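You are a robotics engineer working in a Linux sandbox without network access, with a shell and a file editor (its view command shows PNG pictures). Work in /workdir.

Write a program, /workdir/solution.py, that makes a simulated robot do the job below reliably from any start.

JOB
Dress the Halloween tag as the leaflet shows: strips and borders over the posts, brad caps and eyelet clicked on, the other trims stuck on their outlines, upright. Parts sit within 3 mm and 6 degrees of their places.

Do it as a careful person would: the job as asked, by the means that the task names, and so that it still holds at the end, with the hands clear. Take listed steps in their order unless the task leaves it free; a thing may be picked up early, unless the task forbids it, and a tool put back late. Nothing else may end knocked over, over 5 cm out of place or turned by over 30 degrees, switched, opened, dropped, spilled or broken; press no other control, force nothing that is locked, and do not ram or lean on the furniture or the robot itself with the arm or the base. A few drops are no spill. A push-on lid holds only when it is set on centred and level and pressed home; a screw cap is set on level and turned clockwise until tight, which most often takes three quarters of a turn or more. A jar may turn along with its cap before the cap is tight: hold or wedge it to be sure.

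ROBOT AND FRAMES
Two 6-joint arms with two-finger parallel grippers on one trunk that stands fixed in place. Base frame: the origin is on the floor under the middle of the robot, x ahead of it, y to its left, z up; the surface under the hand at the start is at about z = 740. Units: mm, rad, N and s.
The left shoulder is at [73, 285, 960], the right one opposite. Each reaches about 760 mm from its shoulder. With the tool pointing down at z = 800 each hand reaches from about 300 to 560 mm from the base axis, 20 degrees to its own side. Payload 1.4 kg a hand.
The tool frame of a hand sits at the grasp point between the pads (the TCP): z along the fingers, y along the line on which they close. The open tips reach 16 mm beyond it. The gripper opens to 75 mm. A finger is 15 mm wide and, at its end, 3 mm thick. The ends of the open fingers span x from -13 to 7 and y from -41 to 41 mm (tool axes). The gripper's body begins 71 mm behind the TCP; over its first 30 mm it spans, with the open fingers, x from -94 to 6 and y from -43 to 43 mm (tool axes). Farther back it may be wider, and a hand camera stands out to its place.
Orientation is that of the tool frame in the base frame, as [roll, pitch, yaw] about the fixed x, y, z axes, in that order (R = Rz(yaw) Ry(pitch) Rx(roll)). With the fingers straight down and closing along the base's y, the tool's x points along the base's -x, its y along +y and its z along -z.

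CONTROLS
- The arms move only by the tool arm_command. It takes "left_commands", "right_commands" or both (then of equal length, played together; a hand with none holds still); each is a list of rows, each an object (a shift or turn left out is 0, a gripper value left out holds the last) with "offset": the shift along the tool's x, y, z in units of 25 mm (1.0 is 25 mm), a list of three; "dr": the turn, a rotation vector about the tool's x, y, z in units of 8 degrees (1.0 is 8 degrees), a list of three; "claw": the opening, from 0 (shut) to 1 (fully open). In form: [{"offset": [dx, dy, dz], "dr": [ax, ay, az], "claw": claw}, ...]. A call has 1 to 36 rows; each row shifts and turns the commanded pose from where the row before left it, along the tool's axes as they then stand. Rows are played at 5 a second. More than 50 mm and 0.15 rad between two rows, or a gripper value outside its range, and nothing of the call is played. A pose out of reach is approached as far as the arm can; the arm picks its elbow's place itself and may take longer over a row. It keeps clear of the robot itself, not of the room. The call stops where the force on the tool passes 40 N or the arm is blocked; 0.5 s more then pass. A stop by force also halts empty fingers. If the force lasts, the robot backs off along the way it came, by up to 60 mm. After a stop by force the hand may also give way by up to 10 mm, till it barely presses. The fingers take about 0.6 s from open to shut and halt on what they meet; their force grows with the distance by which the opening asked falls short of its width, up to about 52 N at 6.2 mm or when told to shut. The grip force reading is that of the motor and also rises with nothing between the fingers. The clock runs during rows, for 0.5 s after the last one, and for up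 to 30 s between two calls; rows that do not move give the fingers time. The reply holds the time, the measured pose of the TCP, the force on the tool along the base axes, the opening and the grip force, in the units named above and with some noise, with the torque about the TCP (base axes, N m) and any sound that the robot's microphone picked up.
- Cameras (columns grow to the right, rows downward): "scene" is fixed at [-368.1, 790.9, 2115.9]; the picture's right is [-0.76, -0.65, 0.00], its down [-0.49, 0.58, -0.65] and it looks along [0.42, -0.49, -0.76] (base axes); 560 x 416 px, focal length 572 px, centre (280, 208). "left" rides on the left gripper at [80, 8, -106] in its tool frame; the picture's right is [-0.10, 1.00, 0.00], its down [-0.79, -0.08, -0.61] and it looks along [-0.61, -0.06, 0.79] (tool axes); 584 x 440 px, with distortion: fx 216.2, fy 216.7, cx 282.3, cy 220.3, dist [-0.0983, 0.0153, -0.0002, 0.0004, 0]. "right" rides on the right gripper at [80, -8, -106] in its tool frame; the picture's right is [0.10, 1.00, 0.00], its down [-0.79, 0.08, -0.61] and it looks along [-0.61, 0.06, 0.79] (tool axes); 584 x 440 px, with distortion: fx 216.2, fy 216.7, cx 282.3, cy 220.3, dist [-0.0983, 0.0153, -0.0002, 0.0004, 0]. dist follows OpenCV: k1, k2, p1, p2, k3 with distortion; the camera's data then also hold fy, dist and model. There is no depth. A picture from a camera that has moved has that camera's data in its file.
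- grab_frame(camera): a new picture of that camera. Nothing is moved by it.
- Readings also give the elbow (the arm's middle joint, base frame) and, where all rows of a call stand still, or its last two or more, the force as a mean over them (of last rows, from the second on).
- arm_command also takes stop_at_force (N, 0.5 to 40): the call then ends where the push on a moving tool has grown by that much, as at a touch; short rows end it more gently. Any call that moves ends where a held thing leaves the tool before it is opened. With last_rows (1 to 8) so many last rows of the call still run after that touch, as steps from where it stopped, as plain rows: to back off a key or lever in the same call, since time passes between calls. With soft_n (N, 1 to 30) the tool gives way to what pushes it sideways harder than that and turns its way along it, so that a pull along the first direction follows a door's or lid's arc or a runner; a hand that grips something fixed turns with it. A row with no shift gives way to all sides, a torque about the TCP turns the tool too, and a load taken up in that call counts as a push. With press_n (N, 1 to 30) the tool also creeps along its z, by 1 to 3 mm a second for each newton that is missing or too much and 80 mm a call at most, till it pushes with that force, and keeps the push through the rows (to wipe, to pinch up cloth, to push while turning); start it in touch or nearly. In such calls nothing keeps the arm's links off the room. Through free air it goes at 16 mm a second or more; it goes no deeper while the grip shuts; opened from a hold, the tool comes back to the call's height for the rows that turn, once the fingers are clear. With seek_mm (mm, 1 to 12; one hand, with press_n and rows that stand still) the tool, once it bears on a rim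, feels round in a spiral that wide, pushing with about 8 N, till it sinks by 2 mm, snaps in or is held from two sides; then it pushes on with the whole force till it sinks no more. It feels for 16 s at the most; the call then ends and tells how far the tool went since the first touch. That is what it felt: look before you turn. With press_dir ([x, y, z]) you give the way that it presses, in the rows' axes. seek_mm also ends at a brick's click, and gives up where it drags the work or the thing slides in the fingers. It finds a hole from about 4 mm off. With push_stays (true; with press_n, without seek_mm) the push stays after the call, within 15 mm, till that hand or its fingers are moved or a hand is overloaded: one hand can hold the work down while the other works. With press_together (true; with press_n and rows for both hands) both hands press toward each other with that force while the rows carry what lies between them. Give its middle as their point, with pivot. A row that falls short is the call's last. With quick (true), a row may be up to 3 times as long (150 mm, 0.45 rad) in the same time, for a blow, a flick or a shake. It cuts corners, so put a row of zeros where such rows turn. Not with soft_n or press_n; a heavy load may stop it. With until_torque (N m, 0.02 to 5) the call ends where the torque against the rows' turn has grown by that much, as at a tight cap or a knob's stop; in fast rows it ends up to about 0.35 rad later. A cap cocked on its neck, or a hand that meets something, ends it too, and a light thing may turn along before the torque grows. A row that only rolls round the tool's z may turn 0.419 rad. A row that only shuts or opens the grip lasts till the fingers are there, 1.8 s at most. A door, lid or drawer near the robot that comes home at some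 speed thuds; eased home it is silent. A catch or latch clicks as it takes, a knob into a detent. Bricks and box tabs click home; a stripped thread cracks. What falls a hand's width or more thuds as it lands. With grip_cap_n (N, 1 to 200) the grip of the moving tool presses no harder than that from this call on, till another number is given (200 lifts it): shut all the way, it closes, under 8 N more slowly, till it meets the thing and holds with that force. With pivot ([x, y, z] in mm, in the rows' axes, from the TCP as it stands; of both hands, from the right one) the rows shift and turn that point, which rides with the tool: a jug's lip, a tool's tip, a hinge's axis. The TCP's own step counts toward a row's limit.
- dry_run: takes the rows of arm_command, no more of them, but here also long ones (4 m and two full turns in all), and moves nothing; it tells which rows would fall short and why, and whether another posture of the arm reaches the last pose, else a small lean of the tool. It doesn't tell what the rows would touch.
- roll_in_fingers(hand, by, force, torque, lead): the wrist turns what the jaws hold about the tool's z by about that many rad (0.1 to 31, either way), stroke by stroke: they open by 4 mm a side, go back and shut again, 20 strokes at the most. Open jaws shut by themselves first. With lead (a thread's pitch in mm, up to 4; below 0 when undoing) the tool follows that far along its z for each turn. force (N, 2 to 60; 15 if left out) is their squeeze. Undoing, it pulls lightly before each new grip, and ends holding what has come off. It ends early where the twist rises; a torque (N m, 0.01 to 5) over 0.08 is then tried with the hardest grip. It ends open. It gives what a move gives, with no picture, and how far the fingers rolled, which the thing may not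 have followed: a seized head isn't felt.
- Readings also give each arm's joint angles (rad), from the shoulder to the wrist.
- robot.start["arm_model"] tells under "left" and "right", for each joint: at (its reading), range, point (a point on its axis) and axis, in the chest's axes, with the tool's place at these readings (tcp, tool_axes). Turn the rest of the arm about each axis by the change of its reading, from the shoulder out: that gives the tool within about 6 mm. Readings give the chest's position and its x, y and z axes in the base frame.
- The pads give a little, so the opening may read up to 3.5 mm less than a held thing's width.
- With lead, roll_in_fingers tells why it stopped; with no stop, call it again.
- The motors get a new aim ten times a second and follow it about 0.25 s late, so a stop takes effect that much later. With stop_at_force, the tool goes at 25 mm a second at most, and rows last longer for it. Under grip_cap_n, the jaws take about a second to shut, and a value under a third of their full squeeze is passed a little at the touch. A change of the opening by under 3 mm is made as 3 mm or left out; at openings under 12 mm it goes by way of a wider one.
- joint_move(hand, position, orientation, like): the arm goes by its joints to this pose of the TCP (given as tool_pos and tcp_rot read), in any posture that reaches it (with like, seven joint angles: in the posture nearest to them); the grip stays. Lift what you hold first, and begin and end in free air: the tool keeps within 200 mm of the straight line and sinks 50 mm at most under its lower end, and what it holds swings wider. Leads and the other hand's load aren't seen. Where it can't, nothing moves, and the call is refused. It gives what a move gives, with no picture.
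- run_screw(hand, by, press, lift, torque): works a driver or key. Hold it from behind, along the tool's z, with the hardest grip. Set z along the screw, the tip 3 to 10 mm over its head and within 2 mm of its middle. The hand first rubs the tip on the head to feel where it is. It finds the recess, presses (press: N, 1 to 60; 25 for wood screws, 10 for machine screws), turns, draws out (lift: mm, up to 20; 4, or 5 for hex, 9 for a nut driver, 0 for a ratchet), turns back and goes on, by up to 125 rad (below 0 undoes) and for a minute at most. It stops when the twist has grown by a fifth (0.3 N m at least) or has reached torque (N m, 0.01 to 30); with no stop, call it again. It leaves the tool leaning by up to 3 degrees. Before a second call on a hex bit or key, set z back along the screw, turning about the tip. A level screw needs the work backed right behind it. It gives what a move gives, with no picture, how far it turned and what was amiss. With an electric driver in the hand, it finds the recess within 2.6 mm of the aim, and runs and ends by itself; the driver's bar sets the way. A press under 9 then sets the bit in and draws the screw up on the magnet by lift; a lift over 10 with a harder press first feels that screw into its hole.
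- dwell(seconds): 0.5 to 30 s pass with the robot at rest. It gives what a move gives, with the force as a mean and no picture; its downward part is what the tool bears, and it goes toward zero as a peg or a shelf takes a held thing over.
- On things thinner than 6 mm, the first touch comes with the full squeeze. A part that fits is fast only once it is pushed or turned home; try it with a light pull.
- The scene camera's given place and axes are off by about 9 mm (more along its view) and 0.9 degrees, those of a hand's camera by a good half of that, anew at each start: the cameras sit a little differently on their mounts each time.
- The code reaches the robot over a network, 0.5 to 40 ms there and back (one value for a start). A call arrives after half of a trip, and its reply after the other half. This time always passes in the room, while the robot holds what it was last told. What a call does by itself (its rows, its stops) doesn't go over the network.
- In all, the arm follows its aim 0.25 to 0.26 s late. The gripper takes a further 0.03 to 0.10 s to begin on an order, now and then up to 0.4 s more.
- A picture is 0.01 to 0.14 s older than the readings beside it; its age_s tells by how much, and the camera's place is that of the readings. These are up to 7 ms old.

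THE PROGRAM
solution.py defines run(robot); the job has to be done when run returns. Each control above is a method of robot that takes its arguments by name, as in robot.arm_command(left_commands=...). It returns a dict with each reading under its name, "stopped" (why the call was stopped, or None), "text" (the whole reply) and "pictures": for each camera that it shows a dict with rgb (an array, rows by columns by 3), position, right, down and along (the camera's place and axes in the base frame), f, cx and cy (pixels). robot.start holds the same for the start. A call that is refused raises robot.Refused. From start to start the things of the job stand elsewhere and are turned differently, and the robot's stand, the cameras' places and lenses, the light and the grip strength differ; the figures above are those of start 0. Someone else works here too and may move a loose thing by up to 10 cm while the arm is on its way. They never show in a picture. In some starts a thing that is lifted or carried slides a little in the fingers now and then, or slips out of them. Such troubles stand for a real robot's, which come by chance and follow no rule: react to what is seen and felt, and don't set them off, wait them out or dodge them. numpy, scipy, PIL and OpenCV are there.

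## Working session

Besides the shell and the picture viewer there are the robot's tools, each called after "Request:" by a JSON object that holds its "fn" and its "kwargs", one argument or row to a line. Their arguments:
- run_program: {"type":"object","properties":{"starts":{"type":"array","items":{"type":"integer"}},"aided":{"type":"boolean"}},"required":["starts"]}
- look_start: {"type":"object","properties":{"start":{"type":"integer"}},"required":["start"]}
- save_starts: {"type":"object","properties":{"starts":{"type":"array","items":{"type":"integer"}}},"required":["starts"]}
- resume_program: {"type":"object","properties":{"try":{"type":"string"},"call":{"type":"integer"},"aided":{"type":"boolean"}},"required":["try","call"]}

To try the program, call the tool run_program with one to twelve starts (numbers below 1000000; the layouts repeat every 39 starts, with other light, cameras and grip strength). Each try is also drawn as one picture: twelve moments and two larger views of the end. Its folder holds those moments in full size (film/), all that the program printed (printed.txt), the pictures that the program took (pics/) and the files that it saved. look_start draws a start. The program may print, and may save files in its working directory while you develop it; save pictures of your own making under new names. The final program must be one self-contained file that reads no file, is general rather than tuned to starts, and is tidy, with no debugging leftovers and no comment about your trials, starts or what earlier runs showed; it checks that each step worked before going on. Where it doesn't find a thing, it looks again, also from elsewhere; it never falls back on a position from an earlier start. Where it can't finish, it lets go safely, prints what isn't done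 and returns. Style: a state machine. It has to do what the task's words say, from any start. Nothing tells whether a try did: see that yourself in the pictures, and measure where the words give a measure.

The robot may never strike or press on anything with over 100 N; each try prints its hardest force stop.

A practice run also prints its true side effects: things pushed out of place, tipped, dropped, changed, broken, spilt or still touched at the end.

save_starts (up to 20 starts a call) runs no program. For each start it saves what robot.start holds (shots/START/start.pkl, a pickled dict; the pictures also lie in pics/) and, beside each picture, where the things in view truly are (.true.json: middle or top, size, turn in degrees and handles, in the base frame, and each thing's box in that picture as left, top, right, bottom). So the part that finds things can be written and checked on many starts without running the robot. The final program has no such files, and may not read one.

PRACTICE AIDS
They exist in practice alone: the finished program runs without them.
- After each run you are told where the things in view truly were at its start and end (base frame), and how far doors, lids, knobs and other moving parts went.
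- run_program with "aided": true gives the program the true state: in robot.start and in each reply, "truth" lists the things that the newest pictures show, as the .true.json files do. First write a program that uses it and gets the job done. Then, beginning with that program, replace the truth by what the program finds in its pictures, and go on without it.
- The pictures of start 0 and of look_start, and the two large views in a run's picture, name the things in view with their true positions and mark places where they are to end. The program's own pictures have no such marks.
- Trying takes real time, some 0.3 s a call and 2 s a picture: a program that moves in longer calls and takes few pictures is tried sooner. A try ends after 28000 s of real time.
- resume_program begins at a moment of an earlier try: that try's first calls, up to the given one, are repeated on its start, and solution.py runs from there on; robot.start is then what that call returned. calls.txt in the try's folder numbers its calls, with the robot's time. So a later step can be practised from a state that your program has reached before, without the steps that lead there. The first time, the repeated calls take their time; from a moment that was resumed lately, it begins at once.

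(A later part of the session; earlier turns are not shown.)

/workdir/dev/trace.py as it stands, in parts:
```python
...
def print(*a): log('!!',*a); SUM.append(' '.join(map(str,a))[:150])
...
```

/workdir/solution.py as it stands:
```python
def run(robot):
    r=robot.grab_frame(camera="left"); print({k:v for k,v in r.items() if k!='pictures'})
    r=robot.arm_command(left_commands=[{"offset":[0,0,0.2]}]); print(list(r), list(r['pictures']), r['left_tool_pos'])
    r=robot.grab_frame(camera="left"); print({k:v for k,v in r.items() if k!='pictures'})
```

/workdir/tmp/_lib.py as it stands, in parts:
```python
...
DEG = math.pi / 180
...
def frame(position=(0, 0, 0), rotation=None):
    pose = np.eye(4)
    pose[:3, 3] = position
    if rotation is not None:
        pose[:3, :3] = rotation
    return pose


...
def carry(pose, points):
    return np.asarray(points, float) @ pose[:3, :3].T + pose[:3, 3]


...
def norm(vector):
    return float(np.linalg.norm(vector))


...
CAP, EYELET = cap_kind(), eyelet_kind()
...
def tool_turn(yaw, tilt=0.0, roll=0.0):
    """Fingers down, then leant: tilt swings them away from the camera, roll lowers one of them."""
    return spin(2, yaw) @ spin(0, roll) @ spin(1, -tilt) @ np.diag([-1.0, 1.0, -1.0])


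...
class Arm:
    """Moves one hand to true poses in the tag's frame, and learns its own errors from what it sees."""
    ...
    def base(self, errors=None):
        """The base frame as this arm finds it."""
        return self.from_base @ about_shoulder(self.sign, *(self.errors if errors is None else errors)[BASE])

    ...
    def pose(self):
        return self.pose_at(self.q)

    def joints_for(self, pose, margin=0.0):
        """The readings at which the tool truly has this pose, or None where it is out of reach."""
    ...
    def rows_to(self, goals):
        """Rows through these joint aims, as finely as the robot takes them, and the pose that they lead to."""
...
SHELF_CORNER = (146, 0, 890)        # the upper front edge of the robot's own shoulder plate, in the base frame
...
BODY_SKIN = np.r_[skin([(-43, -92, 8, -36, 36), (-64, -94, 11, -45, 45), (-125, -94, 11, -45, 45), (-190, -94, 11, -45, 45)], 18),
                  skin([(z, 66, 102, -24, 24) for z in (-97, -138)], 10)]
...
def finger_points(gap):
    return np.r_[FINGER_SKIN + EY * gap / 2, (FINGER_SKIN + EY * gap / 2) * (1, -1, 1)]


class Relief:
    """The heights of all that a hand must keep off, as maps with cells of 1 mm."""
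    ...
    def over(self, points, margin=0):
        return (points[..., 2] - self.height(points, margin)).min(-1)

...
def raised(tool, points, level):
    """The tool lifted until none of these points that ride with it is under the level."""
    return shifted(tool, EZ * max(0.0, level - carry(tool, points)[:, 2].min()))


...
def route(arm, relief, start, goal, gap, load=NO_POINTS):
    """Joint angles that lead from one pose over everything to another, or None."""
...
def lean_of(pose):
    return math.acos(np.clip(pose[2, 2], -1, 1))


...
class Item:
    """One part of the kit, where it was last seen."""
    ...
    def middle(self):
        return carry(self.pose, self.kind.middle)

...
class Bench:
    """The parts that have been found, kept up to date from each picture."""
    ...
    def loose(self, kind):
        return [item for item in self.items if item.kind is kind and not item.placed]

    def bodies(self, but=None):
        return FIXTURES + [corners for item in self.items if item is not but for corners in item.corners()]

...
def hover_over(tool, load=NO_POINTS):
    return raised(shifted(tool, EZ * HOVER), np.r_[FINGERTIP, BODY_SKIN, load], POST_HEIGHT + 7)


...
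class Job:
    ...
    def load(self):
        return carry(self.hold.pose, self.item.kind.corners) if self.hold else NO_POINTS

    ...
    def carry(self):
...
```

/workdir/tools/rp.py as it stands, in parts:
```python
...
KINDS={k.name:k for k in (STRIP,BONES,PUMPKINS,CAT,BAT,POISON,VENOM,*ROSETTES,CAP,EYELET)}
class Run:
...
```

```bash
cd /workdir && cat src/g_plan.py && cat dev/trace.py
```

```text
# ---------------------------------------------------------------- planning a move

class Fix(enum.Enum):
    POSTS = "over its posts"
    CLICK = "clicked on"
    GLUE = "stuck on"
    NONE = "set aside"


@dataclass(eq=False)
class Place:
    """Where a part is to go, and how it is fixed there."""
    kind: Kind
    pose: np.ndarray
    fix: Fix
    item: Item = None
    tries: int = 0


def leaflet():
    """The places in the order of the leaflet."""
    return [Place(STRIP, flat(-12, -50, 0), Fix.POSTS), Place(STRIP, flat(-12, 50, 0), Fix.POSTS),
            Place(BONES, flat(76, 0, 3), Fix.POSTS), Place(PUMPKINS, flat(-100, 0, 3), Fix.POSTS),
            *(Place(CAP, flat(*post, 6), Fix.CLICK) for post in POSTS),
            Place(CAT, flat(33, 0, 0), Fix.GLUE), Place(BAT, flat(48.7, -10, 5), Fix.GLUE),
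            Place(POISON, flat(-20, 20.5, 0), Fix.GLUE), Place(VENOM, flat(-20, -20.5, 0), Fix.GLUE),
            *(Place(kind, flat(-59, y, 0), Fix.GLUE) for kind, y in zip(ROSETTES, (28, 0, -28))),
            Place(EYELET, flat(*EYELET_HOLE, 0), Fix.CLICK)]


@dataclass(eq=False)
class Hold:
    pose: np.ndarray        # of the part, in the tool's frame
    width: float
    cost: float = 0.0


@dataclass
class Stance:
    cost: float
    tool: np.ndarray
    gap: float              # how far the fingers may open there


@dataclass
class Plan:
    cost: float
    arm: Arm
    hold: Hold
    pick: Stance
    place: Place


TILTS = (-33, -26, -17, -8, 0, 8, 16, 22, 28, 34, 39, 44, 48)       # degrees; beyond them the hand meets the ground
ROLLS = [(4, 0), *itertools.product((7, 10, 13, 16, 19), (-1.5, 0))]    # degrees, and mm that the fingertips stay higher
PAD = pairs(7, TIP, -7, TIP, -32, -13, 7, -13)                      # a finger's inner face, in the tool's x and z
PAD_EDGES = ConvexHull(PAD).equations
PAD_SPOTS = np.stack(np.meshgrid(np.arange(-10, 9, 0.5), np.arange(4, 18, 0.2)), -1).reshape(-1, 2)
PICK_GAPS = ((14, 3, 0.0), (14, 1, 0.3), (10, 1, 0.7), (6, 1, 1.8), (3, 0, 4.0))    # opening beyond the width, margin, cost
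PUT_GAPS = ((11, 2, 0.0), (7, 2, 0.05), (7, 1, 0.2), (4, 1, 0.7), (3, 0, 1.5))
ENGAGED = 8.0           # a part whose holes are this low on the posts may be let go
HOVER = 22.0
LYING = {kind: 92 if kind is EYELET else 90 for kind in (CAP, EYELET, *ROSETTES)}     # degrees of lean


def cheapest(options):
    return min(filter(None, options), key=lambda option: option.cost, default=None)


def tilt_cost(degrees):
    return ((degrees - 6) / 30) ** 2


def strain(q):
    """How awkward the arm stands."""
    near = np.maximum(0.25 - np.minimum(q - JOINT_LOW, JOINT_HIGH - q), 0).sum()
    straight = (max(0.0, 1.05 - q[2]) / 0.28) ** 2 + (max(0.0, ELBOW_STEADY - q[2]) / 0.11) ** 2
    return straight + 4 * near + 0.2 * abs(q[5]) + 0.3 * abs(q[4] - math.pi / 2)


def upward(tilt):
    """The vertical in the x and z of a tool that is tilted by so many degrees."""
    return -np.array([math.sin(tilt * DEG), math.cos(tilt * DEG)])


@functools.lru_cache(None)
def pad_spot(wall, tilt, *floors):
    """Where on the pads the middle of a part's wall lies best, and what the rest of the wall costs.

    The tool has this tilt against the part.  Each floor is a tilt against the ground and how far
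    below the middle of the wall the fingers may then reach.
    """
    spots = PAD_SPOTS
    for against, depth in floors:
        spots = spots[(spots @ upward(against)) - (PAD @ upward(against)).min() <= depth]
    if not len(spots):
        return None, math.inf
    samples = spots[:, None] + np.linspace(-0.5, 0.5, 7)[:, None] * (wall[1] - wall[0]) * upward(tilt)
    inside = -1.5 * np.log(np.exp((samples @ PAD_EDGES[:, :2].T + PAD_EDGES[:, 2]) / 1.5).sum(-1))
    cover = (1 - np.exp(-np.maximum(inside + 1, 0) / 2.5)).mean(1)
    x, z = spots[cover.argmax()]
    return np.array([x, 0, z]), 0.5 / max(cover.max() - 0.12, 1e-3)


def slants(place):
    """By how many degrees a part may lean when it is brought to this place."""
    if place.fix is Fix.NONE:
        return (0, 5, -5, 9, -9) + (15, -15, 22, -22) * (lean_of(place.pose) < 0.1) if place.kind.round else (0,)
    return (0, 3, -3, 6, -6) if place.fix is Fix.POSTS else (0, 7, 10, 12, 14, 16, 18) if place.kind is EYELET else (0,)


def standing(kind, lean):
    """How high the middle of its wall lies when a round part leans by so many degrees."""
    return float(((EZ * np.mean(kind.wall) - kind.corners) @ tipped(lean)[2]).max())


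@functools.lru_cache(None)
def flat_holds(kind):
    """Holds of a flat part.  A rolled hand reaches farther, but its upper finger must go deep or it slips over the edge."""
    middle, holds = np.mean(kind.wall), []
    rolls = [(0, 0), (0, 1.7)] + [(side * roll, lift) for side in (1, -1) for roll, lift in ROLLS] * (kind.tips < 0)
    for (x, y, heading, width), flip, tilt, (roll, lift) in itertools.product(kind.grips, (-90, 90), TILTS, rolls):
        spot, cost = pad_spot(kind.wall, tilt, (tilt, middle - kind.tips - lift))
        if cost < 5:
            turn = tool_turn((heading + flip) * DEG, tilt * DEG, roll * DEG)
            tool = frame((x, y, middle - width / 2 * abs(turn[2, 1])) - turn @ spot, turn)
            cost += 2 * tilt_cost(tilt) + abs(roll) * (0.35 + 0.1 * lift) + math.hypot(x, y) / 25
            holds.append(Hold(inv(tool), width, cost))
    return sorted(holds, key=lambda hold: hold.cost)


@functools.lru_cache(None)
def round_holds(kind, lean, goal_lean, final, leans):
    """Holds that take a round part from one lean to another; all angles in degrees."""
    middle, holds = np.mean(kind.wall), {}
    for tilt, sign, goal_sign, slant, lift in itertools.product(TILTS, (1, -1), (1, -1), leans, (0, 2.0, 4.0)):
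        against = (tilt + sign * lean + 180) % 360 - 180
        put_tilt = (against - goal_sign * goal_lean - slant + 180) % 360 - 180
        if TILTS[0] - 1 <= put_tilt <= TILTS[-1] + 1:
            depth = middle - kind.tips if final else standing(kind, goal_sign * goal_lean + slant) - 1.5
            spot, cost = pad_spot(kind.wall, against, (tilt, standing(kind, lean) - 1.5 - lift), (put_tilt, depth))
            if cost < 5:
                turn = tool_turn(0, against * DEG)
                hold = Hold(inv(frame(EZ * middle - turn @ spot, turn)), 2 * kind.radius,
                            cost + tilt_cost(tilt) + tilt_cost(put_tilt))
                holds.setdefault((against, *spot), hold)
    return sorted(holds.values(), key=lambda hold: hold.cost)


def resting(kind, x, y, lean=0, heading=0.0):
    """The place of a part that is set aside on the board."""
    turn = tipped(lean, heading)
    return Place(kind, frame((x, y, BOARD_Z + standing(kind, lean)) - turn @ EZ * np.mean(kind.wall), turn), Fix.NONE)


class Planner:
    """Chooses the hand, the hold and the poses that bring one part toward its place."""

    def __init__(self, arms, bench, item, margin=0.06):
        self.arms, self.item, self.kind, self.margin, self.failed = arms, item, item.kind, margin, bench.failed[item.kind]
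        self.poses = {arm: arm.pose for arm in arms}
        self.relief = Relief(bench.bodies(but=item), arms[0].base())
        self.spins = np.array([flat(0, 0, 0, turn * DEG) for turn in range(0, 360, 15 if self.kind.round else 360)])
        self.here = Place(self.kind, item.pose, Fix.NONE)
        if self.kind.round:
            lean = round(lean_of(item.pose) / DEG) * is_propped(item.pose) or 90 * round(lean_of(item.pose) / DEG / 90)
            turn = tipped(LYING[self.kind] if lean == 90 else lean, math.atan2(item.pose[1, 2], item.pose[0, 2]) * (0 < lean < 180))
            self.here.pose = frame(item.middle - turn @ self.kind.middle, turn)
        self.pick, self.put, self.direct = map(functools.lru_cache(None), (self.pick, self.put, self.direct))

    def stance(self, arm, tools, costs, width, gaps, room, rise=0.0):
        """The best of these tool poses that is in reach and clear, if need be by rising.

        It is better for being like the pose that the hand has, and worse for being like one that has failed.
        """
        def like(other):
            apart = np.linalg.norm(tools[:, :3, 3] - other[:3, 3], axis=1)
            return np.exp(((tools[:, :3, :3] * other[:3, :3]).sum((1, 2)) - 3) / 0.12 - (apart / 90) ** 2)

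        options, best = [], None
        costs = costs + 0.6 * (1 - like(self.poses[arm])) + 2.5 * sum(map(like, self.failed))
        for k in np.flatnonzero((tools[:, 2, 2] < -0.6) & (abs(tools[:, 2, 1]) < 0.45)):
            q = arm.joints_for(tools[k], self.margin)
            if q is not None:
                options.append((costs[k] + strain(q) + self.kind.round * abs(tools[k, 2, 1]) * 8, tools[k]))
        for cost, tool in sorted(options, key=first):
            if best and cost > best.cost:
                break
            lack = max(0.0, room - self.relief.room(tool, width, 0))
            if lack <= rise and arm.joints_for(shifted(tool, EZ * HOVER), self.margin / 2) is not None:
                for extra, margin, price in gaps:
                    needed = max(lack, room - self.relief.room(tool, min(width + extra, FULL_GAP), margin))
                    if needed <= rise:
                        best = cheapest([best, Stance(cost + price + 0.2 * needed, shifted(tool, EZ * needed), width + extra)])
                    if needed <= lack:
                        break
        return best

    def pick(self, arm, hold, place, askew=False):
        """Where the tool must stand to take the part."""
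        turns = [about(self.kind.middle, EX * roll * DEG) for roll in ((0, 8, -8, 16, -16) if askew else (0,))]
        tools = np.concatenate([place.pose @ self.spins @ turn @ inv(hold.pose) for turn in turns])
        return self.stance(arm, tools, 0.0, hold.width, PICK_GAPS, 0.8 if self.kind.tips > 0 else 0.0)

    def put(self, arm, hold, place, lenient=False):
        """Where the tool must stand for the part to be at its place; once it is held, less room will do."""
        kind, back, room = self.kind, inv(hold.pose), -0.3 if lenient else 0.6
        closing = unit(back[:3, 1] * (1, 1, 0))
        axis = closing if kind.round else np.cross(closing, EZ)
        upright = place.pose @ self.spins @ flat(0, 0, 0, math.atan2(closing[0], closing[1]) * kind.round)
        poses = np.concatenate([upright @ about(kind.anchors.mean(0), axis * slant * DEG) for slant in slants(place)])
        if place.fix is Fix.NONE:
            poses[:, 2, 3] = 0.3 + carry(place.pose, kind.corners)[:, 2].min() - (poses[:, 2, :3] @ kind.corners.T).min(1)
        rise = 3.0 if place.fix is Fix.NONE else 2.0 * (lenient and place.fix is Fix.GLUE)
        if place.fix is Fix.POSTS:
            poses[:, 2, 3] += 1.5
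            rise, room = ENGAGED - 1.5 - place.pose[2, 3], room - 0.3
        return self.stance(arm, poses @ back, np.abs(slants(place)).repeat(len(upright)) / 5, hold.width, PUT_GAPS, room, rise)

    def direct(self, start, place):
        """The best single move from one place to another, or None."""
        kind, best = self.kind, None
        leans = (round(lean_of(end.pose) / DEG) for end in (start, place))
        askew = kind.round and start is self.here and place.fix is Fix.NONE and lean_of(start.pose) < 45 * DEG
        holds = round_holds(kind, *leans, place.fix is not Fix.NONE, slants(place)) if kind.round else flat_holds(kind)
        for hold, arm in itertools.product(holds, self.arms):
            if best and hold.cost > best.cost - 1.0:
                break
            pick = self.pick(arm, hold, start, askew)
            put = pick and self.put(arm, hold, place)
            if put:
                best = cheapest([best, Plan(hold.cost + pick.cost + put.cost + 0.3 * arm.parked, arm, hold, pick, place)])
        return best

    def spots(self):
        """Free spots on the board, the handiest first."""
        grid = np.stack(np.meshgrid(np.arange(-150, 130, 10), np.arange(-290, 300, 10)), -1).reshape(-1, 2)
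        around = np.concatenate([ring(radius, 2 * radius) for radius in range(2, 31, 4)])
        free, spots = grid[(self.relief.height(grid[:, None] + around) == BOARD_Z).all(1)], []
        for spot in sorted(free, key=lambda spot: norm(spot) + 0.5 * norm(spot - self.item.middle[:2])):
            if all(norm(spot - other) > 55 for other in spots):
                spots.append(spot)
        return spots[:8]

    def rests(self):
        """Places where the part may be set aside, in groups, each with where it would have to go next."""
        kind = self.kind
        if not kind.round:
            stands = [Place(kind, flat(x, y, STAND_Z), Fix.NONE) for owner, x, y in STANDS if kind in (owner, PUMPKINS if owner is BONES else None)]
            for group in (stands, *([resting(kind, *spot, 0, yaw * DEG) for yaw in (0, 45, -45, 90, -90)] for spot in self.spots)):
                yield [(rest, None) for rest in group if norm(rest.pose[:3, 3] - self.item.pose[:3, 3]) > 8
                       and self.relief.over(carry(rest.pose, kind.filling * 1.1), 3) > -0.5]
            return
        if kind is not EYELET and lean_of(self.item.pose) < 125 * DEG:
            yield from ([(resting(kind, *spot), None)] for spot in self.spots)
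        for spot in self.spots:
            upright = None if kind is EYELET else resting(kind, *spot)
            yield [(resting(kind, *spot, LYING[kind], heading * DEG), upright) for heading in range(0, 360, 30)]

    def by_rest(self, reach, place):
        """The best move to a rest from which the part can go on; reach gives the move to a rest."""
        def onward(*stops):
            stops = list(filter(None, stops))
            plans = (self.direct(a, b) for a, b in zip(stops, stops[1:]))
            return sum(plan.cost if plan else math.inf for plan in plans)

        found = []
        for group in self.rests():
            ahead = [(onward(rest, then, place), rest) for rest, then in group if then is None or reach(rest)]
            plans = [(cost, reach(rest)) for cost, rest in ahead if cost < math.inf]
            found += filter(None, [cheapest(replace(plan, cost=plan.cost + cost) for cost, plan in plans if plan)])
            if len(found) == 4:
                break
        return cheapest(found)

    def plan(self, place):
        """The next move; where the direct one is awkward, a way over a rest is weighed against it."""
        plan = self.direct(self.here, place)
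        if plan and (plan.cost < 10.5 or self.kind.round):
            return plan
        return cheapest([plan, self.by_rest(lambda rest: self.direct(self.here, rest), place)])

    def again(self, old, place):
        """The next move after a closer look; the rest that was chosen stays, if it is still free and needed."""
        rest = old.place
        if rest is not place and self.relief.over(carry(rest.pose, self.kind.filling), 5) > -1:
            plan = self.direct(self.here, rest)
            if plan and not (self.kind.round and self.direct(self.here, place)):
                return plan
        return self.plan(place)

    def aside(self, arm, hold, place):
        """Where a part that is in the hand can be set aside."""
        def reach(rest):
            put = self.put(arm, hold, rest)
            return put and Plan(put.cost, arm, hold, None, rest)

        return self.by_rest(reach, place)


def viewpoint(arms, relief, point, turn):
    """A hand and a pose from which its camera looks at a point, if it can from a side turned by so much."""
    options = []
    for arm, yaw, tilt, distance in itertools.product(arms, range(-90, 91, 30), (-10, 5, 20, 35), (200, 240)):
        away = point - carry(arm.base(), (60, -300 * arm.sign, 0))
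        rotation, mount = tool_turn(math.atan2(away[1], away[0]) + yaw * DEG, tilt * DEG), arm.mount()
        tool = frame(point - rotation @ (mount[:3, 2] * distance + mount[:3, 3]), rotation)
        tool = raised(tool, np.r_[BODY_SKIN, FINGERTIP], relief.highest + 18)
        q = arm.joints_for(tool, 0.1)
        if q is not None and relief.room(tool, FULL_GAP, 5) > 8:
            cost = strain(q) + abs(yaw - turn) / 40 + tilt / 20 + distance / 50 + 0.5 * arm.parked
            options.append((cost, arm, tool))
    return min(options, key=first, default=(0, None, None))[1:]


# ---- development wrapper
import os,re,sys,time,pickle,builtins,traceback
np.set_printoptions(precision=1,suppress=True,linewidth=220)
LOGF=open('trace.txt','w'); VIEWS=[]; SUM=[]; T0=time.time(); CTX={}
def log(*a): builtins.print(*a,file=LOGF,flush=True)
def print(*a): log('!!',*a); SUM.append(' '.join(map(str,a))[:150])
def ytr(T):
    y=T[:3,1]; roll=math.asin(y[2]); yaw=math.atan2(-y[0],y[1]); M=(spin(2,yaw)@spin(0,roll)).T@T[:3,:3]; return '%d/%d/%d'%(round(yaw/DEG),round(math.atan2(M[0,2],-M[2,2])/DEG),round(roll/DEG))
def six(T): return untwist(T)*(1,1,1,57.3,57.3,57.3)
class Robo:
    def __init__(s,r): s.r=r; s.start=r.start; s.Refused=r.Refused; s.n=0; s.t=0; s.truth=None
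    def __getattr__(s,name):
        def call(**k):
            if time.time()-T0>LIMIT: raise TimeoutError
            s.n+=1; t=time.time(); r=getattr(s.r,name)(**k)
            if r.get('truth') and name=='grab_frame': s.truth=r['truth']
            if name in('arm_command','joint_move'):
                dt=r['t']-s.t; s.t=r['t']; h=[l for l in r['text'].splitlines() if l.startswith('heard')]
                if h or r['stopped']: log('   call',s.n,h,r['stopped'])
                if time.time()-t>25*dt+20: log('   SLOW call',s.n,'%.0f s for %.1f'%(time.time()-t,dt))
            if name=='dry_run' and 'every row is in reach' not in r['text']: log('   dry',r['text'][:300])
            return r
        return call
def wrap(cls,name,after):
    f=getattr(cls,name)
    def g(s,*a,**k):
        r=f(s,*a,**k); after(s,r,*a,**k); return r
    setattr(cls,name,g)
def truth_of(job,item):
    if not job.robot.truth or 'org' not in CTX: return ''
    T=[(norm(np.array(t['centre'])-CTX['org']-item.middle),t) for t in job.robot.truth if t['name'].split()[-1]==item.kind.name.split()[-1]]
    if not T: return ''
    t=min(T,key=first)[1]; mid=EZ*(11 if item.kind is EYELET else item.kind.height/2)
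    return 'TRUE-est %s yaw %d tilt %d'%(np.array(t['centre'])-CTX['org']-carry(item.pose,mid),t['yaw'],t['tilt'])
def after_look(job,view,*a,**k):
    VIEWS.append(dict(n=job.robot.n,side=job.arm.side,state=CTX['state'],pose=view.pose.copy(),focal=view.focal,centre=view.centre,dist=view.dist,mount=job.arm.mount(),gap=job.arm.gap,tool=job.arm.pose,anchored=view.anchored,q=job.arm.q.copy(),errors=job.arm.errors.copy(),from_base=job.arm.from_base,given_mount=job.arm.given_mount,learn=(a[0] if a else k.get('learn',True)),
        items=[(i.kind.name,i.pose.copy(),i.placed) for i in job.bench.items],held=job.hold and job.item.kind.name,fits=[]))
    log('   look #%d %s tag=%s tool %s %s'%(job.robot.n,job.arm.side[0],CTX.get('tag'),job.arm.pose[:3,3],ytr(job.arm.pose)))
wrap(Job,'look',after_look)
_st=Arm.see_tag
def see_tag(s,view,*a,**k):
    before=view.pose@inv(s.mount()); f=_st(s,view,*a,**k); d=carry(view.pose@inv(s.mount()),(0,0,TIP))-carry(before,(0,0,TIP))
    CTX['tag']=f and '%.2f/%d d%s'%(f.score,f.count,d); return f
Arm.see_tag=see_tag
def after_fit(b,f,view,item,cov,slack):
    if VIEWS: VIEWS[-1]['fits'].append((item.kind.name,f.pose.copy(),f.score,f.count))
    log('     fit %s %.2f/%.2f/%d moved %s -> %s lean %.1f yaw %.1f'%(item.kind.name,f.score,f.weakest,f.count,f.pose[:3,3]-item.pose[:3,3],f.pose[:3,3],lean_of(f.pose)/DEG,yaw_of(f.pose)/DEG))
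wrap(Bench,'fit',after_fit)
wrap(Bench,'confirm',lambda b,r,view,item:log('     confirm',r,item.kind.name,item.pose[:3,3],'lean %.0f yaw %.0f'%(lean_of(item.pose)/DEG,(math.atan2(item.pose[1,2],item.pose[0,2]) if item.kind.round else yaw_of(item.pose))/DEG),truth_of(CTX['job'],item)))
wrap(Job,'see_hold',lambda j,r,*a,**k:log('     hold',r,six(j.hold.pose)[:3],'anchors',carry(j.item.pose,j.item.kind.anchors)[:2].ravel(),'gap',j.arm.gap,truth_of(j,j.item)))
wrap(Job,'fault',lambda j,r,view,place:log('     fault',place.kind.name,r and round(r,2),truth_of(j,place.item or j.item)))
_steer=Arm.steer
def steer(s,pose,points=FINGERTIP,*a):
    n=s.robot.n; m=s.miss(pose,points); _steer(s,pose,points,*a); log('     steer %d: %s -> %s'%(s.robot.n-n,np.array(m),np.array(s.miss(pose,points))))
Arm.steer=steer
def state_wrap(name):
    f=getattr(Job,name)
    def g(j):
        CTX['state']=name; CTX['job']=j; x=''
        if name=='approach': p=j.plan; x='%s %s at %s %s gap %.0f cost %.1f to %s %s'%(j.item.kind.name,p.arm.side,p.pick.tool[:3,3],ytr(p.pick.tool),p.pick.gap,p.cost,p.place.fix.name,p.place.pose[:3,3])
        if name in('seat','lay'): x='goal %s %s open %.0f'%(j.goal[:3,3],ytr(j.goal@inv(j.hold.pose)),j.opening)
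        if name=='choose': x=' '.join('%s(%d,%d,%d)'%(i.kind.name[:3],*i.pose[:2,3],lean_of(i.pose)/DEG) for i in j.bench.items if i.kind.round and not i.placed); x=x*(x!=CTX.get('x')); CTX['x']=x or CTX.get('x')
        log('[%d t%.0f r%.0f c%.0f] %s %s'%(j.robot.n,j.robot.t,time.time()-T0,time.process_time(),name.upper(),x)); return f(j)
    setattr(Job,name,g)
MOVES=[]
_play=Arm.play
def play(s,aims,gap=None,**k):
    d=dict(n=s.robot.n,side=s.side,q0=s.q.copy(),aim0=s.aim.copy(),aims=np.array(aims),state=CTX.get('state'),gap=s.gap,t0=s.robot.t); MOVES.append(d); t=time.time()
    try: _play(s,aims,gap,**k)
    finally: d.update(q1=s.q.copy(),real=time.time()-t,t1=s.robot.t,force=s.reply[s.side+'_force'],stopped=s.reply.get('stopped'))
Arm.play=play
_choose=Job.choose
def choose(j):
    todo=[p for p in j.places if p.item is None]
    if todo and todo[0].tries>=DEVTRIES:
        print('DEV skip',todo[0].kind.name); j.places.remove(todo[0]); SKIPPED.append(todo[0].kind.name)
    return _choose(j)
Job.choose=choose; SKIPPED=[]; DEVTRIES=9
for st in State:
    if st is not State.DONE: state_wrap(st.name.lower())
LIMIT=3800
def run(robot):
    m=re.search(r'start(\d+)',os.getcwd()); sys.path.insert(0,'/workdir/tools')
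    if m:
        from lay import ORG
        CTX['org']=ORG[int(m.group(1))%39]
    job=Job(Robo(robot)); CTX['start']=int(m.group(1)) if m else 0
    if 'setup' in globals(): setup(job,CTX['start'])
    try: job.run()
    except TimeoutError: SUM.insert(0,'TIMEOUT')
    except Exception: log(traceback.format_exc()); SUM.append(traceback.format_exc()[-600:])
    finally:
        pickle.dump(VIEWS,open('views.pkl','wb')); pickle.dump(MOVES,open('moves.pkl','wb'))
        builtins.print('\n'.join([k+(' x%d'%SUM.count(k))*(SUM.count(k)>1) for k in dict.fromkeys(SUM)][:10])); builtins.print('calls %d sim %.0f real %.0f cpu %.0f'%(job.robot.n,job.robot.t,time.time()-T0,time.process_time()),'tries',[p.tries for p in job.places])
```

```bash
cd /workdir && cat tools/g1.py tools/lay.py tools/rp.py tools/ed.py; grep -v "steer\|SLOW" runs/042_start495/trace.txt | grep -B6 -A3 "no way" | cut -c1-200 | head -90
```

```text
exec(open('/workdir/tools/lib.py').read()); from lay import LAY,ORG
class Rb:
    def __init__(s,n): s.start=pickle.load(open(f'/workdir/shots/{n}/start.pkl','rb'))
def setup(n):
    rb=Rb(0); arms=[Arm(rb,'right'),Arm(rb,'left')]
    for a in arms: a.from_base=inv(frame(ORG[n])); a.parked=True
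    B=Bench(); B.items=[Item(k,flat(x,y,3)) for k,x,y in STANDS]; G=B.ground()
    ros=sorted([t for t in LAY[n] if 'ros' in t['name']],key=lambda t:-t['centre'][1])
    for t in LAY[n]:
        c=np.array(t['centre'])-ORG[n]; lean=t['tilt']
        if 'ros' in t['name']:
            k=ROSETTES[[r is t for r in ros].index(True)]; st=min(((20,-170),(20,-230),(20,-290)),key=lambda s:norm(c[:2]-s)); d=c[:2]-st
            h=(0 if d[0]>0 else math.pi) if abs(d[0])>abs(d[1]) else math.pi/2*np.sign(d[1]); mid=6.5
        elif 'cap' in t['name']: k=CAP; h=math.pi; mid=6
        elif 'eye' in t['name']: k=EYELET; h=t['yaw']*DEG; mid=11
        else: continue
        R=tipped(lean,h); pose=frame(c-R@EZ*mid,R); pose[2,3]-=G.over(carry(pose,k.filling)); B.items.append(Item(k,pose))
    return arms,B
def ytr(T):
    y=T[:3,1]; roll=math.asin(y[2]); yaw=math.atan2(-y[0],y[1]); M=(spin(2,yaw)@spin(0,roll)).T@T[:3,:3]; return '%d/%d/%d'%(round(yaw/DEG),round(math.atan2(M[0,2],-M[2,2])/DEG),round(roll/DEG))
if __name__=='__main__':
  V=len(sys.argv)>2
  for n in eval(sys.argv[1]):
    arms,B=setup(n); out=[]; t0=time.time(); slow=0
    for place in leaflet():
        for k in range(4):
            t1=time.time(); plan=None
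            for it in sorted(B.loose(place.kind),key=lambda i:norm(i.middle-place.pose[:3,3])):
                P=Planner(arms,B,it); plan=P.plan(place)
                if plan: break
            slow=max(slow,time.time()-t1)
            if not plan: out.append('FAIL:'+place.kind.name); break
            put=P.put(plan.arm,plan.hold,plan.place); end=put.tool@plan.hold.pose
            txt='%s %s c%.1f %s>%s'%(place.kind.name[:4],plan.arm.side[0],plan.cost,ytr(plan.pick.tool),ytr(put.tool))
            if V: print(txt,'q3 %.2f %.2f'%(plan.arm.joints_for(plan.pick.tool)[2],plan.arm.joints_for(put.tool)[2]),'gaps',plan.pick.gap-plan.hold.width,put.gap-plan.hold.width,'costs %.1f %.1f %.1f'%(plan.hold.cost,plan.pick.cost,put.cost),'mid in tool',carry(plan.hold.pose,EZ*np.mean(place.kind.wall)),'end',end[:3,3],'lean %.0f'%(lean_of(end)/DEG),'t %.1f'%(time.time()-t1))
            it.pose=plan.place.pose
            if plan.place is place:
                it.placed=True
                if plan.cost>9: out.append(txt)
                break
            out.append('via(%d,%d,%d) '%(*it.pose[:2,3],lean_of(it.pose)/DEG)+txt)
    print(n,ORG[n][:2],'t %.0f/%.1f'%(time.time()-t0,slow),' | '.join(out),flush=True)
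import json,pickle,numpy as np
LAY={}; ORG={}
for s in range(39):
    th={}
    for cam in('scene','left','right'):
        for t in json.load(open(f'/workdir/shots/{s}/pics/000_{cam}.true.json'))['things']: th[(t['name'],tuple(t['centre']))]=t
    LAY[s]=list(th.values())
    c=[t for t in LAY[s] if 'cat' in t['name']][0]['centre']; ORG[s]=np.array([c[0]+40,c[1]-230,753.])
if __name__=='__main__':
  for s,T in LAY.items():
    o=ORG[s]
    f=lambda t:'%d,%d,%d'%tuple(np.array(t['centre'])-o)+(' t%d'%t['tilt'] if t['tilt']>3 and 'eyelet' not in t['name'] else '')+(' y%d t%d'%(t['yaw'],t['tilt']) if 'eyelet' in t['name'] else '')
    print(s,o[:2].astype(int),'R:',' | '.join(f(t) for t in T if 'rosette' in t['name']),' C:',' | '.join(f(t) for t in T if 'cap' in t['name']),' E:',' | '.join(f(t) for t in T if 'eyelet' in t['name']))
from lib import *
KINDS={k.name:k for k in (STRIP,BONES,PUMPKINS,CAT,BAT,POISON,VENOM,*ROSETTES,CAP,EYELET)}
class Run:
    def __init__(s,name):
        s.dir=sorted(glob.glob(f'/workdir/runs/{name}*'))[0]; s.V=pickle.load(open(s.dir+'/views.pkl','rb'))
        P=[p for p in sorted(glob.glob(s.dir+'/pics/*.png'),key=lambda p:int(p.split('/')[-1].split('_')[0])) if '/000_' not in p]
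        for v,p in zip(s.V,P): v['png']=p; assert v['side'] in p,(p,v['n'])
        s.N={v['n']:v for v in s.V}
    def view(s,n):
        d=s.N[n]; v=mkview(dict(d,rgb=cv2.imread(d['png'])[...,::-1])); v.anchored=d['anchored']
        v.tool=v.pose@inv(d['mount']); v.hand=hand_blockers(v.tool,d['gap']); v.d=d
        v.bench=Bench(); v.bench.items=[Item(KINDS[k],p.copy(),placed=pl) for k,p,pl in d['items']]
        return v
    def shown(s,n,scale=3,crop=None):
        v=s.view(n); f=v.d['fits']
        it=[(KINDS[k].shape,p) for k,p,sc,c in f[-1:]]
        return label(draw(v,it,scale,crop),'%d %s'%(n,v.d['state']))
def ytr(T):
    y=T[:3,1]; roll=math.asin(y[2]); yaw=math.atan2(-y[0],y[1]); M=(spin(2,yaw)@spin(0,roll)).T@T[:3,:3]; return '%d/%d/%d'%(round(yaw/DEG),round(math.atan2(M[0,2],-M[2,2])/DEG),round(roll/DEG))
def sub(f,a,b,n=1):
    f={'a':'a_geometry','b':'b_kit','c':'c_vision','d':'d_arm','e':'e_room','f':'f_bench','g':'g_plan','h':'h_job'}.get(f) and '/workdir/src/%s.py'%{'a':'a_geometry','b':'b_kit','c':'c_vision','d':'d_arm','e':'e_room','f':'f_bench','g':'g_plan','h':'h_job'}[f] or f
    s=open(f).read(); assert s.count(a)==n,(f,a,s.count(a)); open(f,'w').write(s.replace(a,b))
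[180 t214 r451 c13] CHECK 
   look #181 l tag=0.90/420 d[-1.  -0.7 -0.7] tool [-99.    9.9  40.7] -90/-1/-2
     fit pumpkin border 0.89/0.87/141 moved [0.1 0.4 0.1] -> [-99.9   0.4   3.1] lean 0.7 yaw -0.1
     fault pumpkin border 0.07 TRUE-est [-0.1  0.6 -0.6] yaw -90 tilt 0
[181 t214 r453 c13] CHOOSE 
[181 t214 r453 c14] APPROACH brad cap left at [-206.2   38.2    5.7] -60/16/0 gap 30 cost 3.0 to CLICK [76. 50.  6.]
!! Setback in approach: the left hand has no way there
[181 t214 r453 c14] RECOVER 
[182 t216 r454 c14] CHOOSE 
[182 t216 r454 c14] APPROACH brad cap left at [-206.1   38.7    4.3] -105/0/0 gap 30 cost 3.2 to CLICK [76. 50.  6.]
!! Setback in approach: the left hand has no way there
[182 t216 r454 c14] RECOVER 
[183 t218 r456 c14] CHOOSE 
[183 t218 r456 c14] APPROACH brad cap left at [-206.4   38.2    5.7] -150/16/0 gap 30 cost 3.5 to CLICK [76. 50.  6.]
!! Setback in approach: the left hand has no way there
[183 t218 r456 c14] RECOVER 
[184 t219 r457 c14] CHOOSE 
[184 t219 r457 c14] APPROACH brad cap left at [-206.6   37.9    4.3] 45/0/0 gap 30 cost 3.5 to CLICK [76. 50.  6.]
!! Setback in approach: the left hand has no way there
[184 t219 r457 c14] RECOVER 
[185 t220 r459 c14] CHOOSE 
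[185 t220 r459 c14] APPROACH brad cap left at [-207.3   38.5    5.2] -15/-8/0 gap 30 cost 3.7 to CLICK [76. 50.  6.]
--
[578 t720 r2418 c28] CHECK 
   look #579 r tag=0.89/128 d[-0.1 -0.1 -0. ] tool [-57.8 -29.2  49.4] 75/1/0
     fit green rosette 0.84/0.78/47 moved [0.  0.1 0. ] -> [-58.8 -28.7  -0. ] lean 0.2 yaw 0.1
     fault green rosette 0.25 TRUE-est [-0.2 -0.3  0.5] yaw 16 tilt 0
[579 t720 r2419 c28] CHOOSE eye(168,-249,92)
[579 t720 r2420 c29] APPROACH eyelet right at [ 165.8 -254.     7.7] 90/8/-15 gap 24 cost 17.1 to NONE [ 20.  -96.    4.3]
!! Setback in approach: the right hand has no way there
[579 t720 r2420 c29] RECOVER 
[580 t722 r2421 c29] CHOOSE 
[580 t722 r2421 c29] APPROACH eyelet right at [ 166.  -252.3    6.9] -90/0/15 gap 24 cost 17.2 to NONE [  52.  -203.5    4.3]
```

```bash
cd /workdir && grep -v "steer\|SLOW" runs/042_start483/trace.txt | tail -n 60 | cut -c1-260; grep -v "steer\|SLOW" runs/042_start489/trace.txt | grep -B6 -A3 "no way" | cut -c1-200 | head -30
```

```text
   look #608 r tag=0.88/126 d[-0.3 -0.   0.2] tool [-58.3 -29.1  20.8] 75/1/0
     fit green rosette 0.72/0.73/34 moved [-0.1  0.  -0. ] -> [-58.4 -28.9   2.3] lean 0.3 yaw 74.8
     hold True [ 0.3  0.  18.6] anchors [-58.4 -28.9   2.3] gap 22.1 TRUE-est [0.4 1.  0.2] yaw 129 tilt 1
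[609 t730 r2311 c31] RELEASE 
   look #611 r tag=0.89/101 d[ 0.4 -0.2 -0.1] tool [-58.5 -29.2  19.8] 75/1/0
     fit green rosette 0.67/0.66/42 moved [ 0.5 -0.7 -0. ] -> [-58.5 -28.7  -0. ] lean 0.2 yaw 0.1
     fault green rosette 0.3 TRUE-est [0.5 0.8 0.5] yaw 129 tilt 0
[612 t733 r2315 c31] PRESS 
   look #613 r tag=0.87/132 d[-0.7  0.3 -0.2] tool [-59.1 -30.4  40.9] 75/2/0
     fit green rosette 0.78/0.73/45 moved [0.2 0.1 0. ] -> [-58.2 -28.7  -0. ] lean 0.1 yaw 0.3
     fault green rosette 0.34 TRUE-est [0.2 0.7 0.5] yaw 129 tilt 0
[619 t742 r2328 c31] CHECK 
   look #620 r tag=0.87/130 d[-0.6  0.6  0.3] tool [-57.6 -28.5  51.2] 75/2/0
     fit green rosette 0.70/0.66/40 moved [-0.1 -0.  -0. ] -> [-58.3 -28.7  -0. ] lean 0.1 yaw 0.5
     fault green rosette 0.33 TRUE-est [0.3 0.7 0.5] yaw 129 tilt 0
[620 t742 r2330 c31] CHOOSE eye(-193,-130,91)
!! No eyelet is in reach; looking again.
   dry right hand would fall short: row 10, 11, 12, 13 (row 10: the arm would meet the robot's body; short by 8.0 mm and 0.035 rad; no clear posture reaches the last pose from here; it does with the tool turned by [-0.122, 0.227, -0.052] rad about the base axe
!! Setback in choose: the right hand has no way there
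[621 t742 r2332 c32] RECOVER 
[622 t745 r2333 c32] CHOOSE 
!! No eyelet is in reach; looking again.
   dry right hand would fall short: row 18 (row 18: the arm would meet the robot's body; short by 6.0 mm and 0.035 rad; no clear posture reaches the last pose from here)
!! Setback in choose: the right hand has no way there
[623 t745 r2335 c33] RECOVER 
[624 t747 r2336 c33] CHOOSE 
!! DEV skip eyelet
[624 t747 r2336 c33] INSPECT 
   look #629 l tag=0.83/96 d[ 1.2 -0.5  0.7] tool [-67.8  30.6  64.4] -46/-10/0
     fit cat picture 0.77/0.66/95 moved [ 0.4 -0.1 -0. ] -> [34.5  0.2  0.1] lean 0.6 yaw 0.0
     fault cat picture 0.52 TRUE-est [ 0.5 -0.2 -0.6] yaw -90 tilt 0
     fit bat 0.76/0.77/29 moved [ 0.  -0.6  0. ] -> [ 50.9 -10.2   5.1] lean 1.1 yaw -1.6
     fault bat 0.57 TRUE-est [ 0.1  0.2 -0.6] yaw -91 tilt 0
     fit poison label 1.00/1.00/79 moved [ 0.3 -0.3  0. ] -> [-19.7  19.8  -0. ] lean 0.1 yaw -0.0
     fault poison label 0.25 TRUE-est [ 0.7  0.2 -0.5] yaw -90 tilt 0
     fit venom label 0.97/0.95/73 moved [ 0.1 -0.1  0. ] -> [-18.7 -20.9  -0. ] lean 0.8 yaw -0.1
     fault venom label 0.45 TRUE-est [ 0.7 -0.1 -0.5] yaw -90 tilt 0
     fit orange rosette 0.96/0.93/52 moved [ 0.2 -0.2  0. ] -> [-58.   26.6  -0. ] lean 0.2 yaw -0.4
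     fault orange rosette 0.56 TRUE-est [0.  0.4 0.5] yaw 10 tilt 0
     fit purple rosette 0.92/0.92/48 moved [-0.  -0.3  0. ] -> [-59.   -0.6  -0. ] lean 0.6 yaw -1.2
     fault purple rosette 0.2 TRUE-est [0.  0.7 0.5] yaw 55 tilt 0
     fit green rosette 0.96/0.94/48 moved [-0.1 -0.  -0. ] -> [-58.4 -28.7  -0. ] lean 0.1 yaw 0.3
     fault green rosette 0.32 TRUE-est [0.4 0.7 0.5] yaw 129 tilt 0
   look #632 l tag=0.91/158 d[-0.1 -1.6 -0.2] tool [ 6.6 25.4 65.9] -39/-10/0
     fit cat picture 0.96/0.95/187 moved [-0.2  0.1 -0. ] -> [34.4  0.3  0.1] lean 0.5 yaw 0.0
     fault cat picture 0.47 TRUE-est [ 0.6 -0.3 -0.6] yaw -90 tilt 0
     fit bat 0.86/0.84/62 moved [ 0.1  0.5 -0. ] -> [51.  -9.8  5.1] lean 1.3 yaw -1.4
     fault bat 0.58 TRUE-est [ 0.  -0.3 -0.6] yaw -91 tilt 0
     fit poison label 1.00/1.00/79 moved [-0.3  0.1 -0. ] -> [-20.  20.  -0.] lean 0.2 yaw 0.2
     fault poison label 0.18 TRUE-est [ 1.   0.  -0.5] yaw -90 tilt 0
     fit venom label 1.00/1.00/48 moved [-0.1  0.2 -0. ] -> [-18.8 -20.7  -0. ] lean 0.6 yaw -0.0
     fault venom label 0.41 TRUE-est [ 0.8 -0.2 -0.5] yaw -90 tilt 0
     fit orange rosette 0.95/0.95/56 moved [-0.3 -0.1  0. ] -> [-58.3  26.5  -0. ] lean 0.5 yaw -0.8
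     fault orange rosette 0.54 TRUE-est [0.3 0.4 0.5] yaw 10 tilt 0
     fit purple rosette 0.79/0.77/45 moved [-0.2 -0.   0. ] -> [-59.2  -0.6  -0. ] lean 0.5 yaw -1.5
     fault purple rosette 0.21 TRUE-est [0.2 0.7 0.5] yaw 55 tilt 0
     fit green rosette 0.85/0.82/47 moved [-0. -0.  0.] -> [-58.4 -28.7  -0. ] lean 0.2 yaw 0.8
     fault green rosette 0.31 TRUE-est [0.4 0.7 0.5] yaw 129 tilt 0
[632 t760 r2350 c34] FINISH 
!! The tag is dressed.
[289 t330 r642 c17] CHECK 
   look #290 l tag=0.89/420 d[ 0.9  0.7 -0.3] tool [-100.3   10.    41.6] -90/12/2
     fit pumpkin border 0.87/0.86/143 moved [-0.2  0.6  0.1] -> [-100.2    0.6    3.1] lean 0.9 yaw -0.2
     fault pumpkin border 0.12 TRUE-est [ 0.2  0.4 -0.6] yaw -90 tilt 0
[290 t330 r643 c18] CHOOSE 
[290 t330 r643 c18] APPROACH brad cap right at [-140.6 -149.2   14. ] 15/22/0 gap 30 cost 3.9 to CLICK [76. 50.  6.]
!! Setback in approach: the right hand has no way there
[292 t336 r648 c18] RECOVER 
[293 t338 r650 c18] CHOOSE 
[293 t338 r650 c18] APPROACH brad cap right at [-140.2 -149.8   14. ] 60/22/0 gap 30 cost 3.8 to CLICK [76. 50.  6.]
```

```bash
cd /workdir && cat tools/lib.py | head -20; cat > tools/r1.py <<'EOF'
from rp import *
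class Rb:
    def __init__(s,n): s.start=pickle.load(open(f'/workdir/shots/{n}/start.pkl','rb'))
def state(run,n):
    R=Run(run); d=R.N[n]; arm=Arm(Rb(0),d['side']); arm.q=d['q']; arm.errors=d['errors']; arm.from_base=d['from_base']; arm.gap=d['gap']
    B=Bench(); B.items=[Item(KINDS[k],p.copy(),placed=pl) for k,p,pl in d['items']]
    return arm,B
if __name__=='__main__':
    arm,B=state('042_start495',181)
    relief=Relief(B.bodies(),arm.base()); print('highest',relief.highest,'shelf',carry(arm.base(),SHELF_CORNER))
    it=min(B.loose(CAP),key=lambda i:norm(i.middle[:2]-(-206,38))); print(it.pose[:3,3],lean_of(it.pose))
    tool=frame((-206.2,38.2,5.7),tool_turn(-60*DEG,16*DEG))
    h=hover_over(tool); print(h[:3,3],arm.joints_for(h))
    pts=np.r_[finger_points(30)[::3],BODY_SKIN]
    r=raised(h,pts,relief.highest+12); print(r[:3,3],arm.joints_for(r),relief.over(carry(r,pts),5))
    print(route(arm,relief,arm.pose,h,30))
    for k in (0,): print(arm.joints_for(raised(arm.pose,pts,relief.highest+12)))
EOF
cd tools && python r1.py; grep -v "steer\|SLOW" ../runs/042_start495/trace.txt | sed -n '/^\[185 t220/,/GRIP/p' | cut -c1-200 | head -30;  grep -A12 "^\[290 t330 r643 c18\] APPROACH" ../runs/042_start489/trace.txt | cut -c1-300
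```

```text
import sys,glob,pickle,time
sys.path.insert(0,'/workdir/tools')
src=''.join(open(f).read() for f in sorted(glob.glob('/workdir/src/*.py')))
open('/workdir/tmp/_lib.py','w').write(src)
exec(compile(src,'/workdir/tmp/_lib.py','exec'))
np.set_printoptions(precision=2,suppress=True,linewidth=200)
def save(f,im): cv2.imwrite(f,np.clip(im,0,255).astype(np.uint8)[...,::-1] if im.ndim==3 else np.clip(im,0,255).astype(np.uint8))
def draw(view,items,s=3,crop=None,reach=1.5):
    im=cv2.resize(np.clip(view.rgb,0,255).astype(np.uint8),None,fx=s,fy=s,interpolation=cv2.INTER_CUBIC); allp=[]
    for shape,pose in items:
        rows=view.probes(shape,pose)
        if not len(rows): continue
        off,_,con,us=view.measure(rows,pose,reach); px=view.project(carry(pose,rows[:,:3])); allp.append(px)
        for p,o,c,u in zip(px,off,con,us):
            col=(0,255,0) if abs(o)<.8 and c>shape.contrast*.7 else (255,0,0) if u else (0,128,255)
            cv2.circle(im,tuple(int(round(v)) for v in ((p+.5)*s-.5)*4),4,col,-1,cv2.LINE_AA,2)
    if crop is not None:
        if len(crop)==2:
            c=np.concatenate(allp).mean(0) if allp else (292,150); x0=int(np.clip(c[0]-crop[0]/2,0,584-crop[0])); y0=int(np.clip(c[1]-crop[1]/2,0,440-crop[1])); crop=(x0,y0,x0+crop[0],y0+crop[1])
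        im=im[crop[1]*s:crop[3]*s,crop[0]*s:crop[2]*s].copy()
highest 11.5 shelf [-271.46   16.16  134.94]
[-206.28   38.24  -13.02] 0.0003238641088665165
[-206.2    38.2    32.73] [ 1.04  0.33  2.23  0.21  1.53 -0.02]
[-206.2    38.2    39.08] [ 1.04  0.32  2.23  0.24  1.53 -0.02] -30.737300469121877
None
[ 0.91  0.83  1.38  0.9   1.52 -0.69]
[185 t220 r459 c14] CHOOSE 
[185 t220 r459 c14] APPROACH brad cap left at [-207.3   38.5    5.2] -15/-8/0 gap 30 cost 3.7 to CLICK [76. 50.  6.]
   look #188 l tag=None tool [-207.4   39.1   33.3] -15/-8/0
     confirm True brad cap [-208.5   37.9  -13. ] lean 0 yaw 101 TRUE-est [2.5 0.1 0. ] yaw 66 tilt 0
[188 t226 r465 c15] GRIP 
[290 t330 r643 c18] APPROACH brad cap right at [-140.6 -149.2   14. ] 15/22/0 gap 30 cost 3.9 to CLICK [76. 50.  6.]
!! Setback in approach: the right hand has no way there
[292 t336 r648 c18] RECOVER 
[293 t338 r650 c18] CHOOSE 
[293 t338 r650 c18] APPROACH brad cap right at [-140.2 -149.8   14. ] 60/22/0 gap 30 cost 3.8 to CLICK [76. 50.  6.]
   look #296 r tag=0.70/90 d[-0.1  0.  -0. ] tool [-142.4 -150.8   35.1] 60/21/0
     confirm True brad cap [-140.2 -149.5   -5. ] lean 0 yaw 63 TRUE-est [0.2 0.5 0. ] yaw 114 tilt 0
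[296 t343 r656 c18] GRIP 
     steer 0: [1.8 0.7] -> [1.8 0.7]
     steer 3: [1.2 1.2] -> [0.7 0.4]
   look #302 r tag=0.70/80 d[-0.7 -0.2 -0.2] tool [-141.  -150.4   13.9] 60/21/0
     fit brad cap 0.85/0.85/22 moved [-0.6 -0.7 -0.1] -> [-140.9 -150.2   -5.1] lean 0.1 yaw 60.0
     steer 0: [0.7 0.1] -> [0.7 0.1]
```

```bash
cd /workdir && cat > dev/p9.py <<'EOF'


import re,pickle
def run(robot):
    out=[]
    for side in('left','right'):
        arm=Arm(robot,side); arm.errors*=0; arm.from_base=np.eye(4)
        for y in (-200,-100,0,100,200):
            for yaw in range(-180,180,45):
                for tilt in (-15,10,35):
                    R=tool_turn(yaw*DEG,tilt*DEG)
                    xs=np.arange(300,130,-6.0)
                    qs=[arm.joints_for(frame((x,y,762),R),0.01) for x in xs]
                    ok=[k for k,q in enumerate(qs) if q is not None]
                    if len(ok)<5: continue
                    run_=[ok[0]]
                    for k in ok[1:]:
                        if k==run_[-1]+1: run_.append(k)
                        else: break
                    goals=list(np.linspace(arm.q,qs[run_[0]],7)[1:])+[qs[k] for k in run_[1:]]
                    try: t=robot.dry_run(**{side+'_commands':arm.rows_to(goals)[0]})['text']
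                    except robot.Refused as e: t='REF '+str(e)
                    out.append((side,y,yaw,tilt,xs[run_],t))
        if side=='left': pass
    pickle.dump(out,open('probe.pkl','wb')); print(len(out))
EOF
cat src/*.py dev/p9.py > solution.py
```

```text
(no output)
```

Request:
{"fn": "run_program", "kwargs": {
  "starts": [0]
}}

```text
start 0: the program ran to its end; ended at 6 s after 160 calls; force stops 0; side effects: none; picture: runs/044_start0/film.png
truly, at the start (base frame, mm): glitter strip middle [390.0, 90.0, 757.0], turned -90.0 degrees; glitter strip middle [390.0, -120.0, 757.0], turned -90.0 degrees; pumpkin border middle [490.0, 215.0, 757.0], turned -90.0 degrees; bone border middle [425.0, 215.0, 757.0], turned -90.0 degrees; cat picture middle [350.0, 215.0, 759.0], turned -90.0 degrees; poison label middle [485.0, -205.0, 760.0], turned -90.0 degrees; venom label middle [485.0, -285.0, 760.0], turned -90.0 degrees; paper rosette middle [383.0, -196.0, 755.0], turned -39.0 degrees; paper rosette middle [352.0, -312.0, 755.0], turned -60.0 degrees; paper rosette middle [395.0, -284.0, 755.0], turned -72.0 degrees; chipboard bat middle [266.0, 215.0, 760.0], turned -90.0 degrees; brad cap middle [284.0, -222.0, 754.0], turned 178.0 degrees; brad cap middle [287.0, -164.0, 754.0], turned 36.0 degrees; brad cap middle [333.0, -174.0, 754.0], turned 35.0 degrees; brad cap middle [313.0, -414.0, 746.0], turned 134.0 degrees; tufted eyelet middle [256.0, -314.0, 757.0], turned -168.0 degrees
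truly, at the end (base frame, mm): glitter strip middle [390.0, 90.0, 757.0], turned -90.0 degrees; glitter strip middle [390.0, -120.0, 757.0], turned -90.0 degrees; pumpkin border middle [490.0, 215.0, 757.0], turned -90.0 degrees; bone border middle [425.0, 215.0, 757.0], turned -90.0 degrees; cat picture middle [350.0, 215.0, 759.0], turned -90.0 degrees; poison label middle [485.0, -205.0, 760.0], turned -90.0 degrees; venom label middle [485.0, -285.0, 760.0], turned -90.0 degrees; paper rosette middle [383.0, -196.0, 755.0], turned -39.0 degrees; paper rosette middle [352.0, -312.0, 755.0], turned -60.0 degrees; paper rosette middle [395.0, -284.0, 755.0], turned -72.0 degrees; chipboard bat middle [266.0, 215.0, 760.0], turned -90.0 degrees; brad cap middle [284.0, -222.0, 754.0], turned 178.0 degrees; brad cap middle [287.0, -164.0, 754.0], turned 36.0 degrees; brad cap middle [333.0, -174.0, 754.0], turned 35.0 degrees; brad cap middle [313.0, -414.0, 746.0], turned 134.0 degrees; tufted eyelet middle [256.0, -314.0, 757.0], turned -168.0 degrees
160
```

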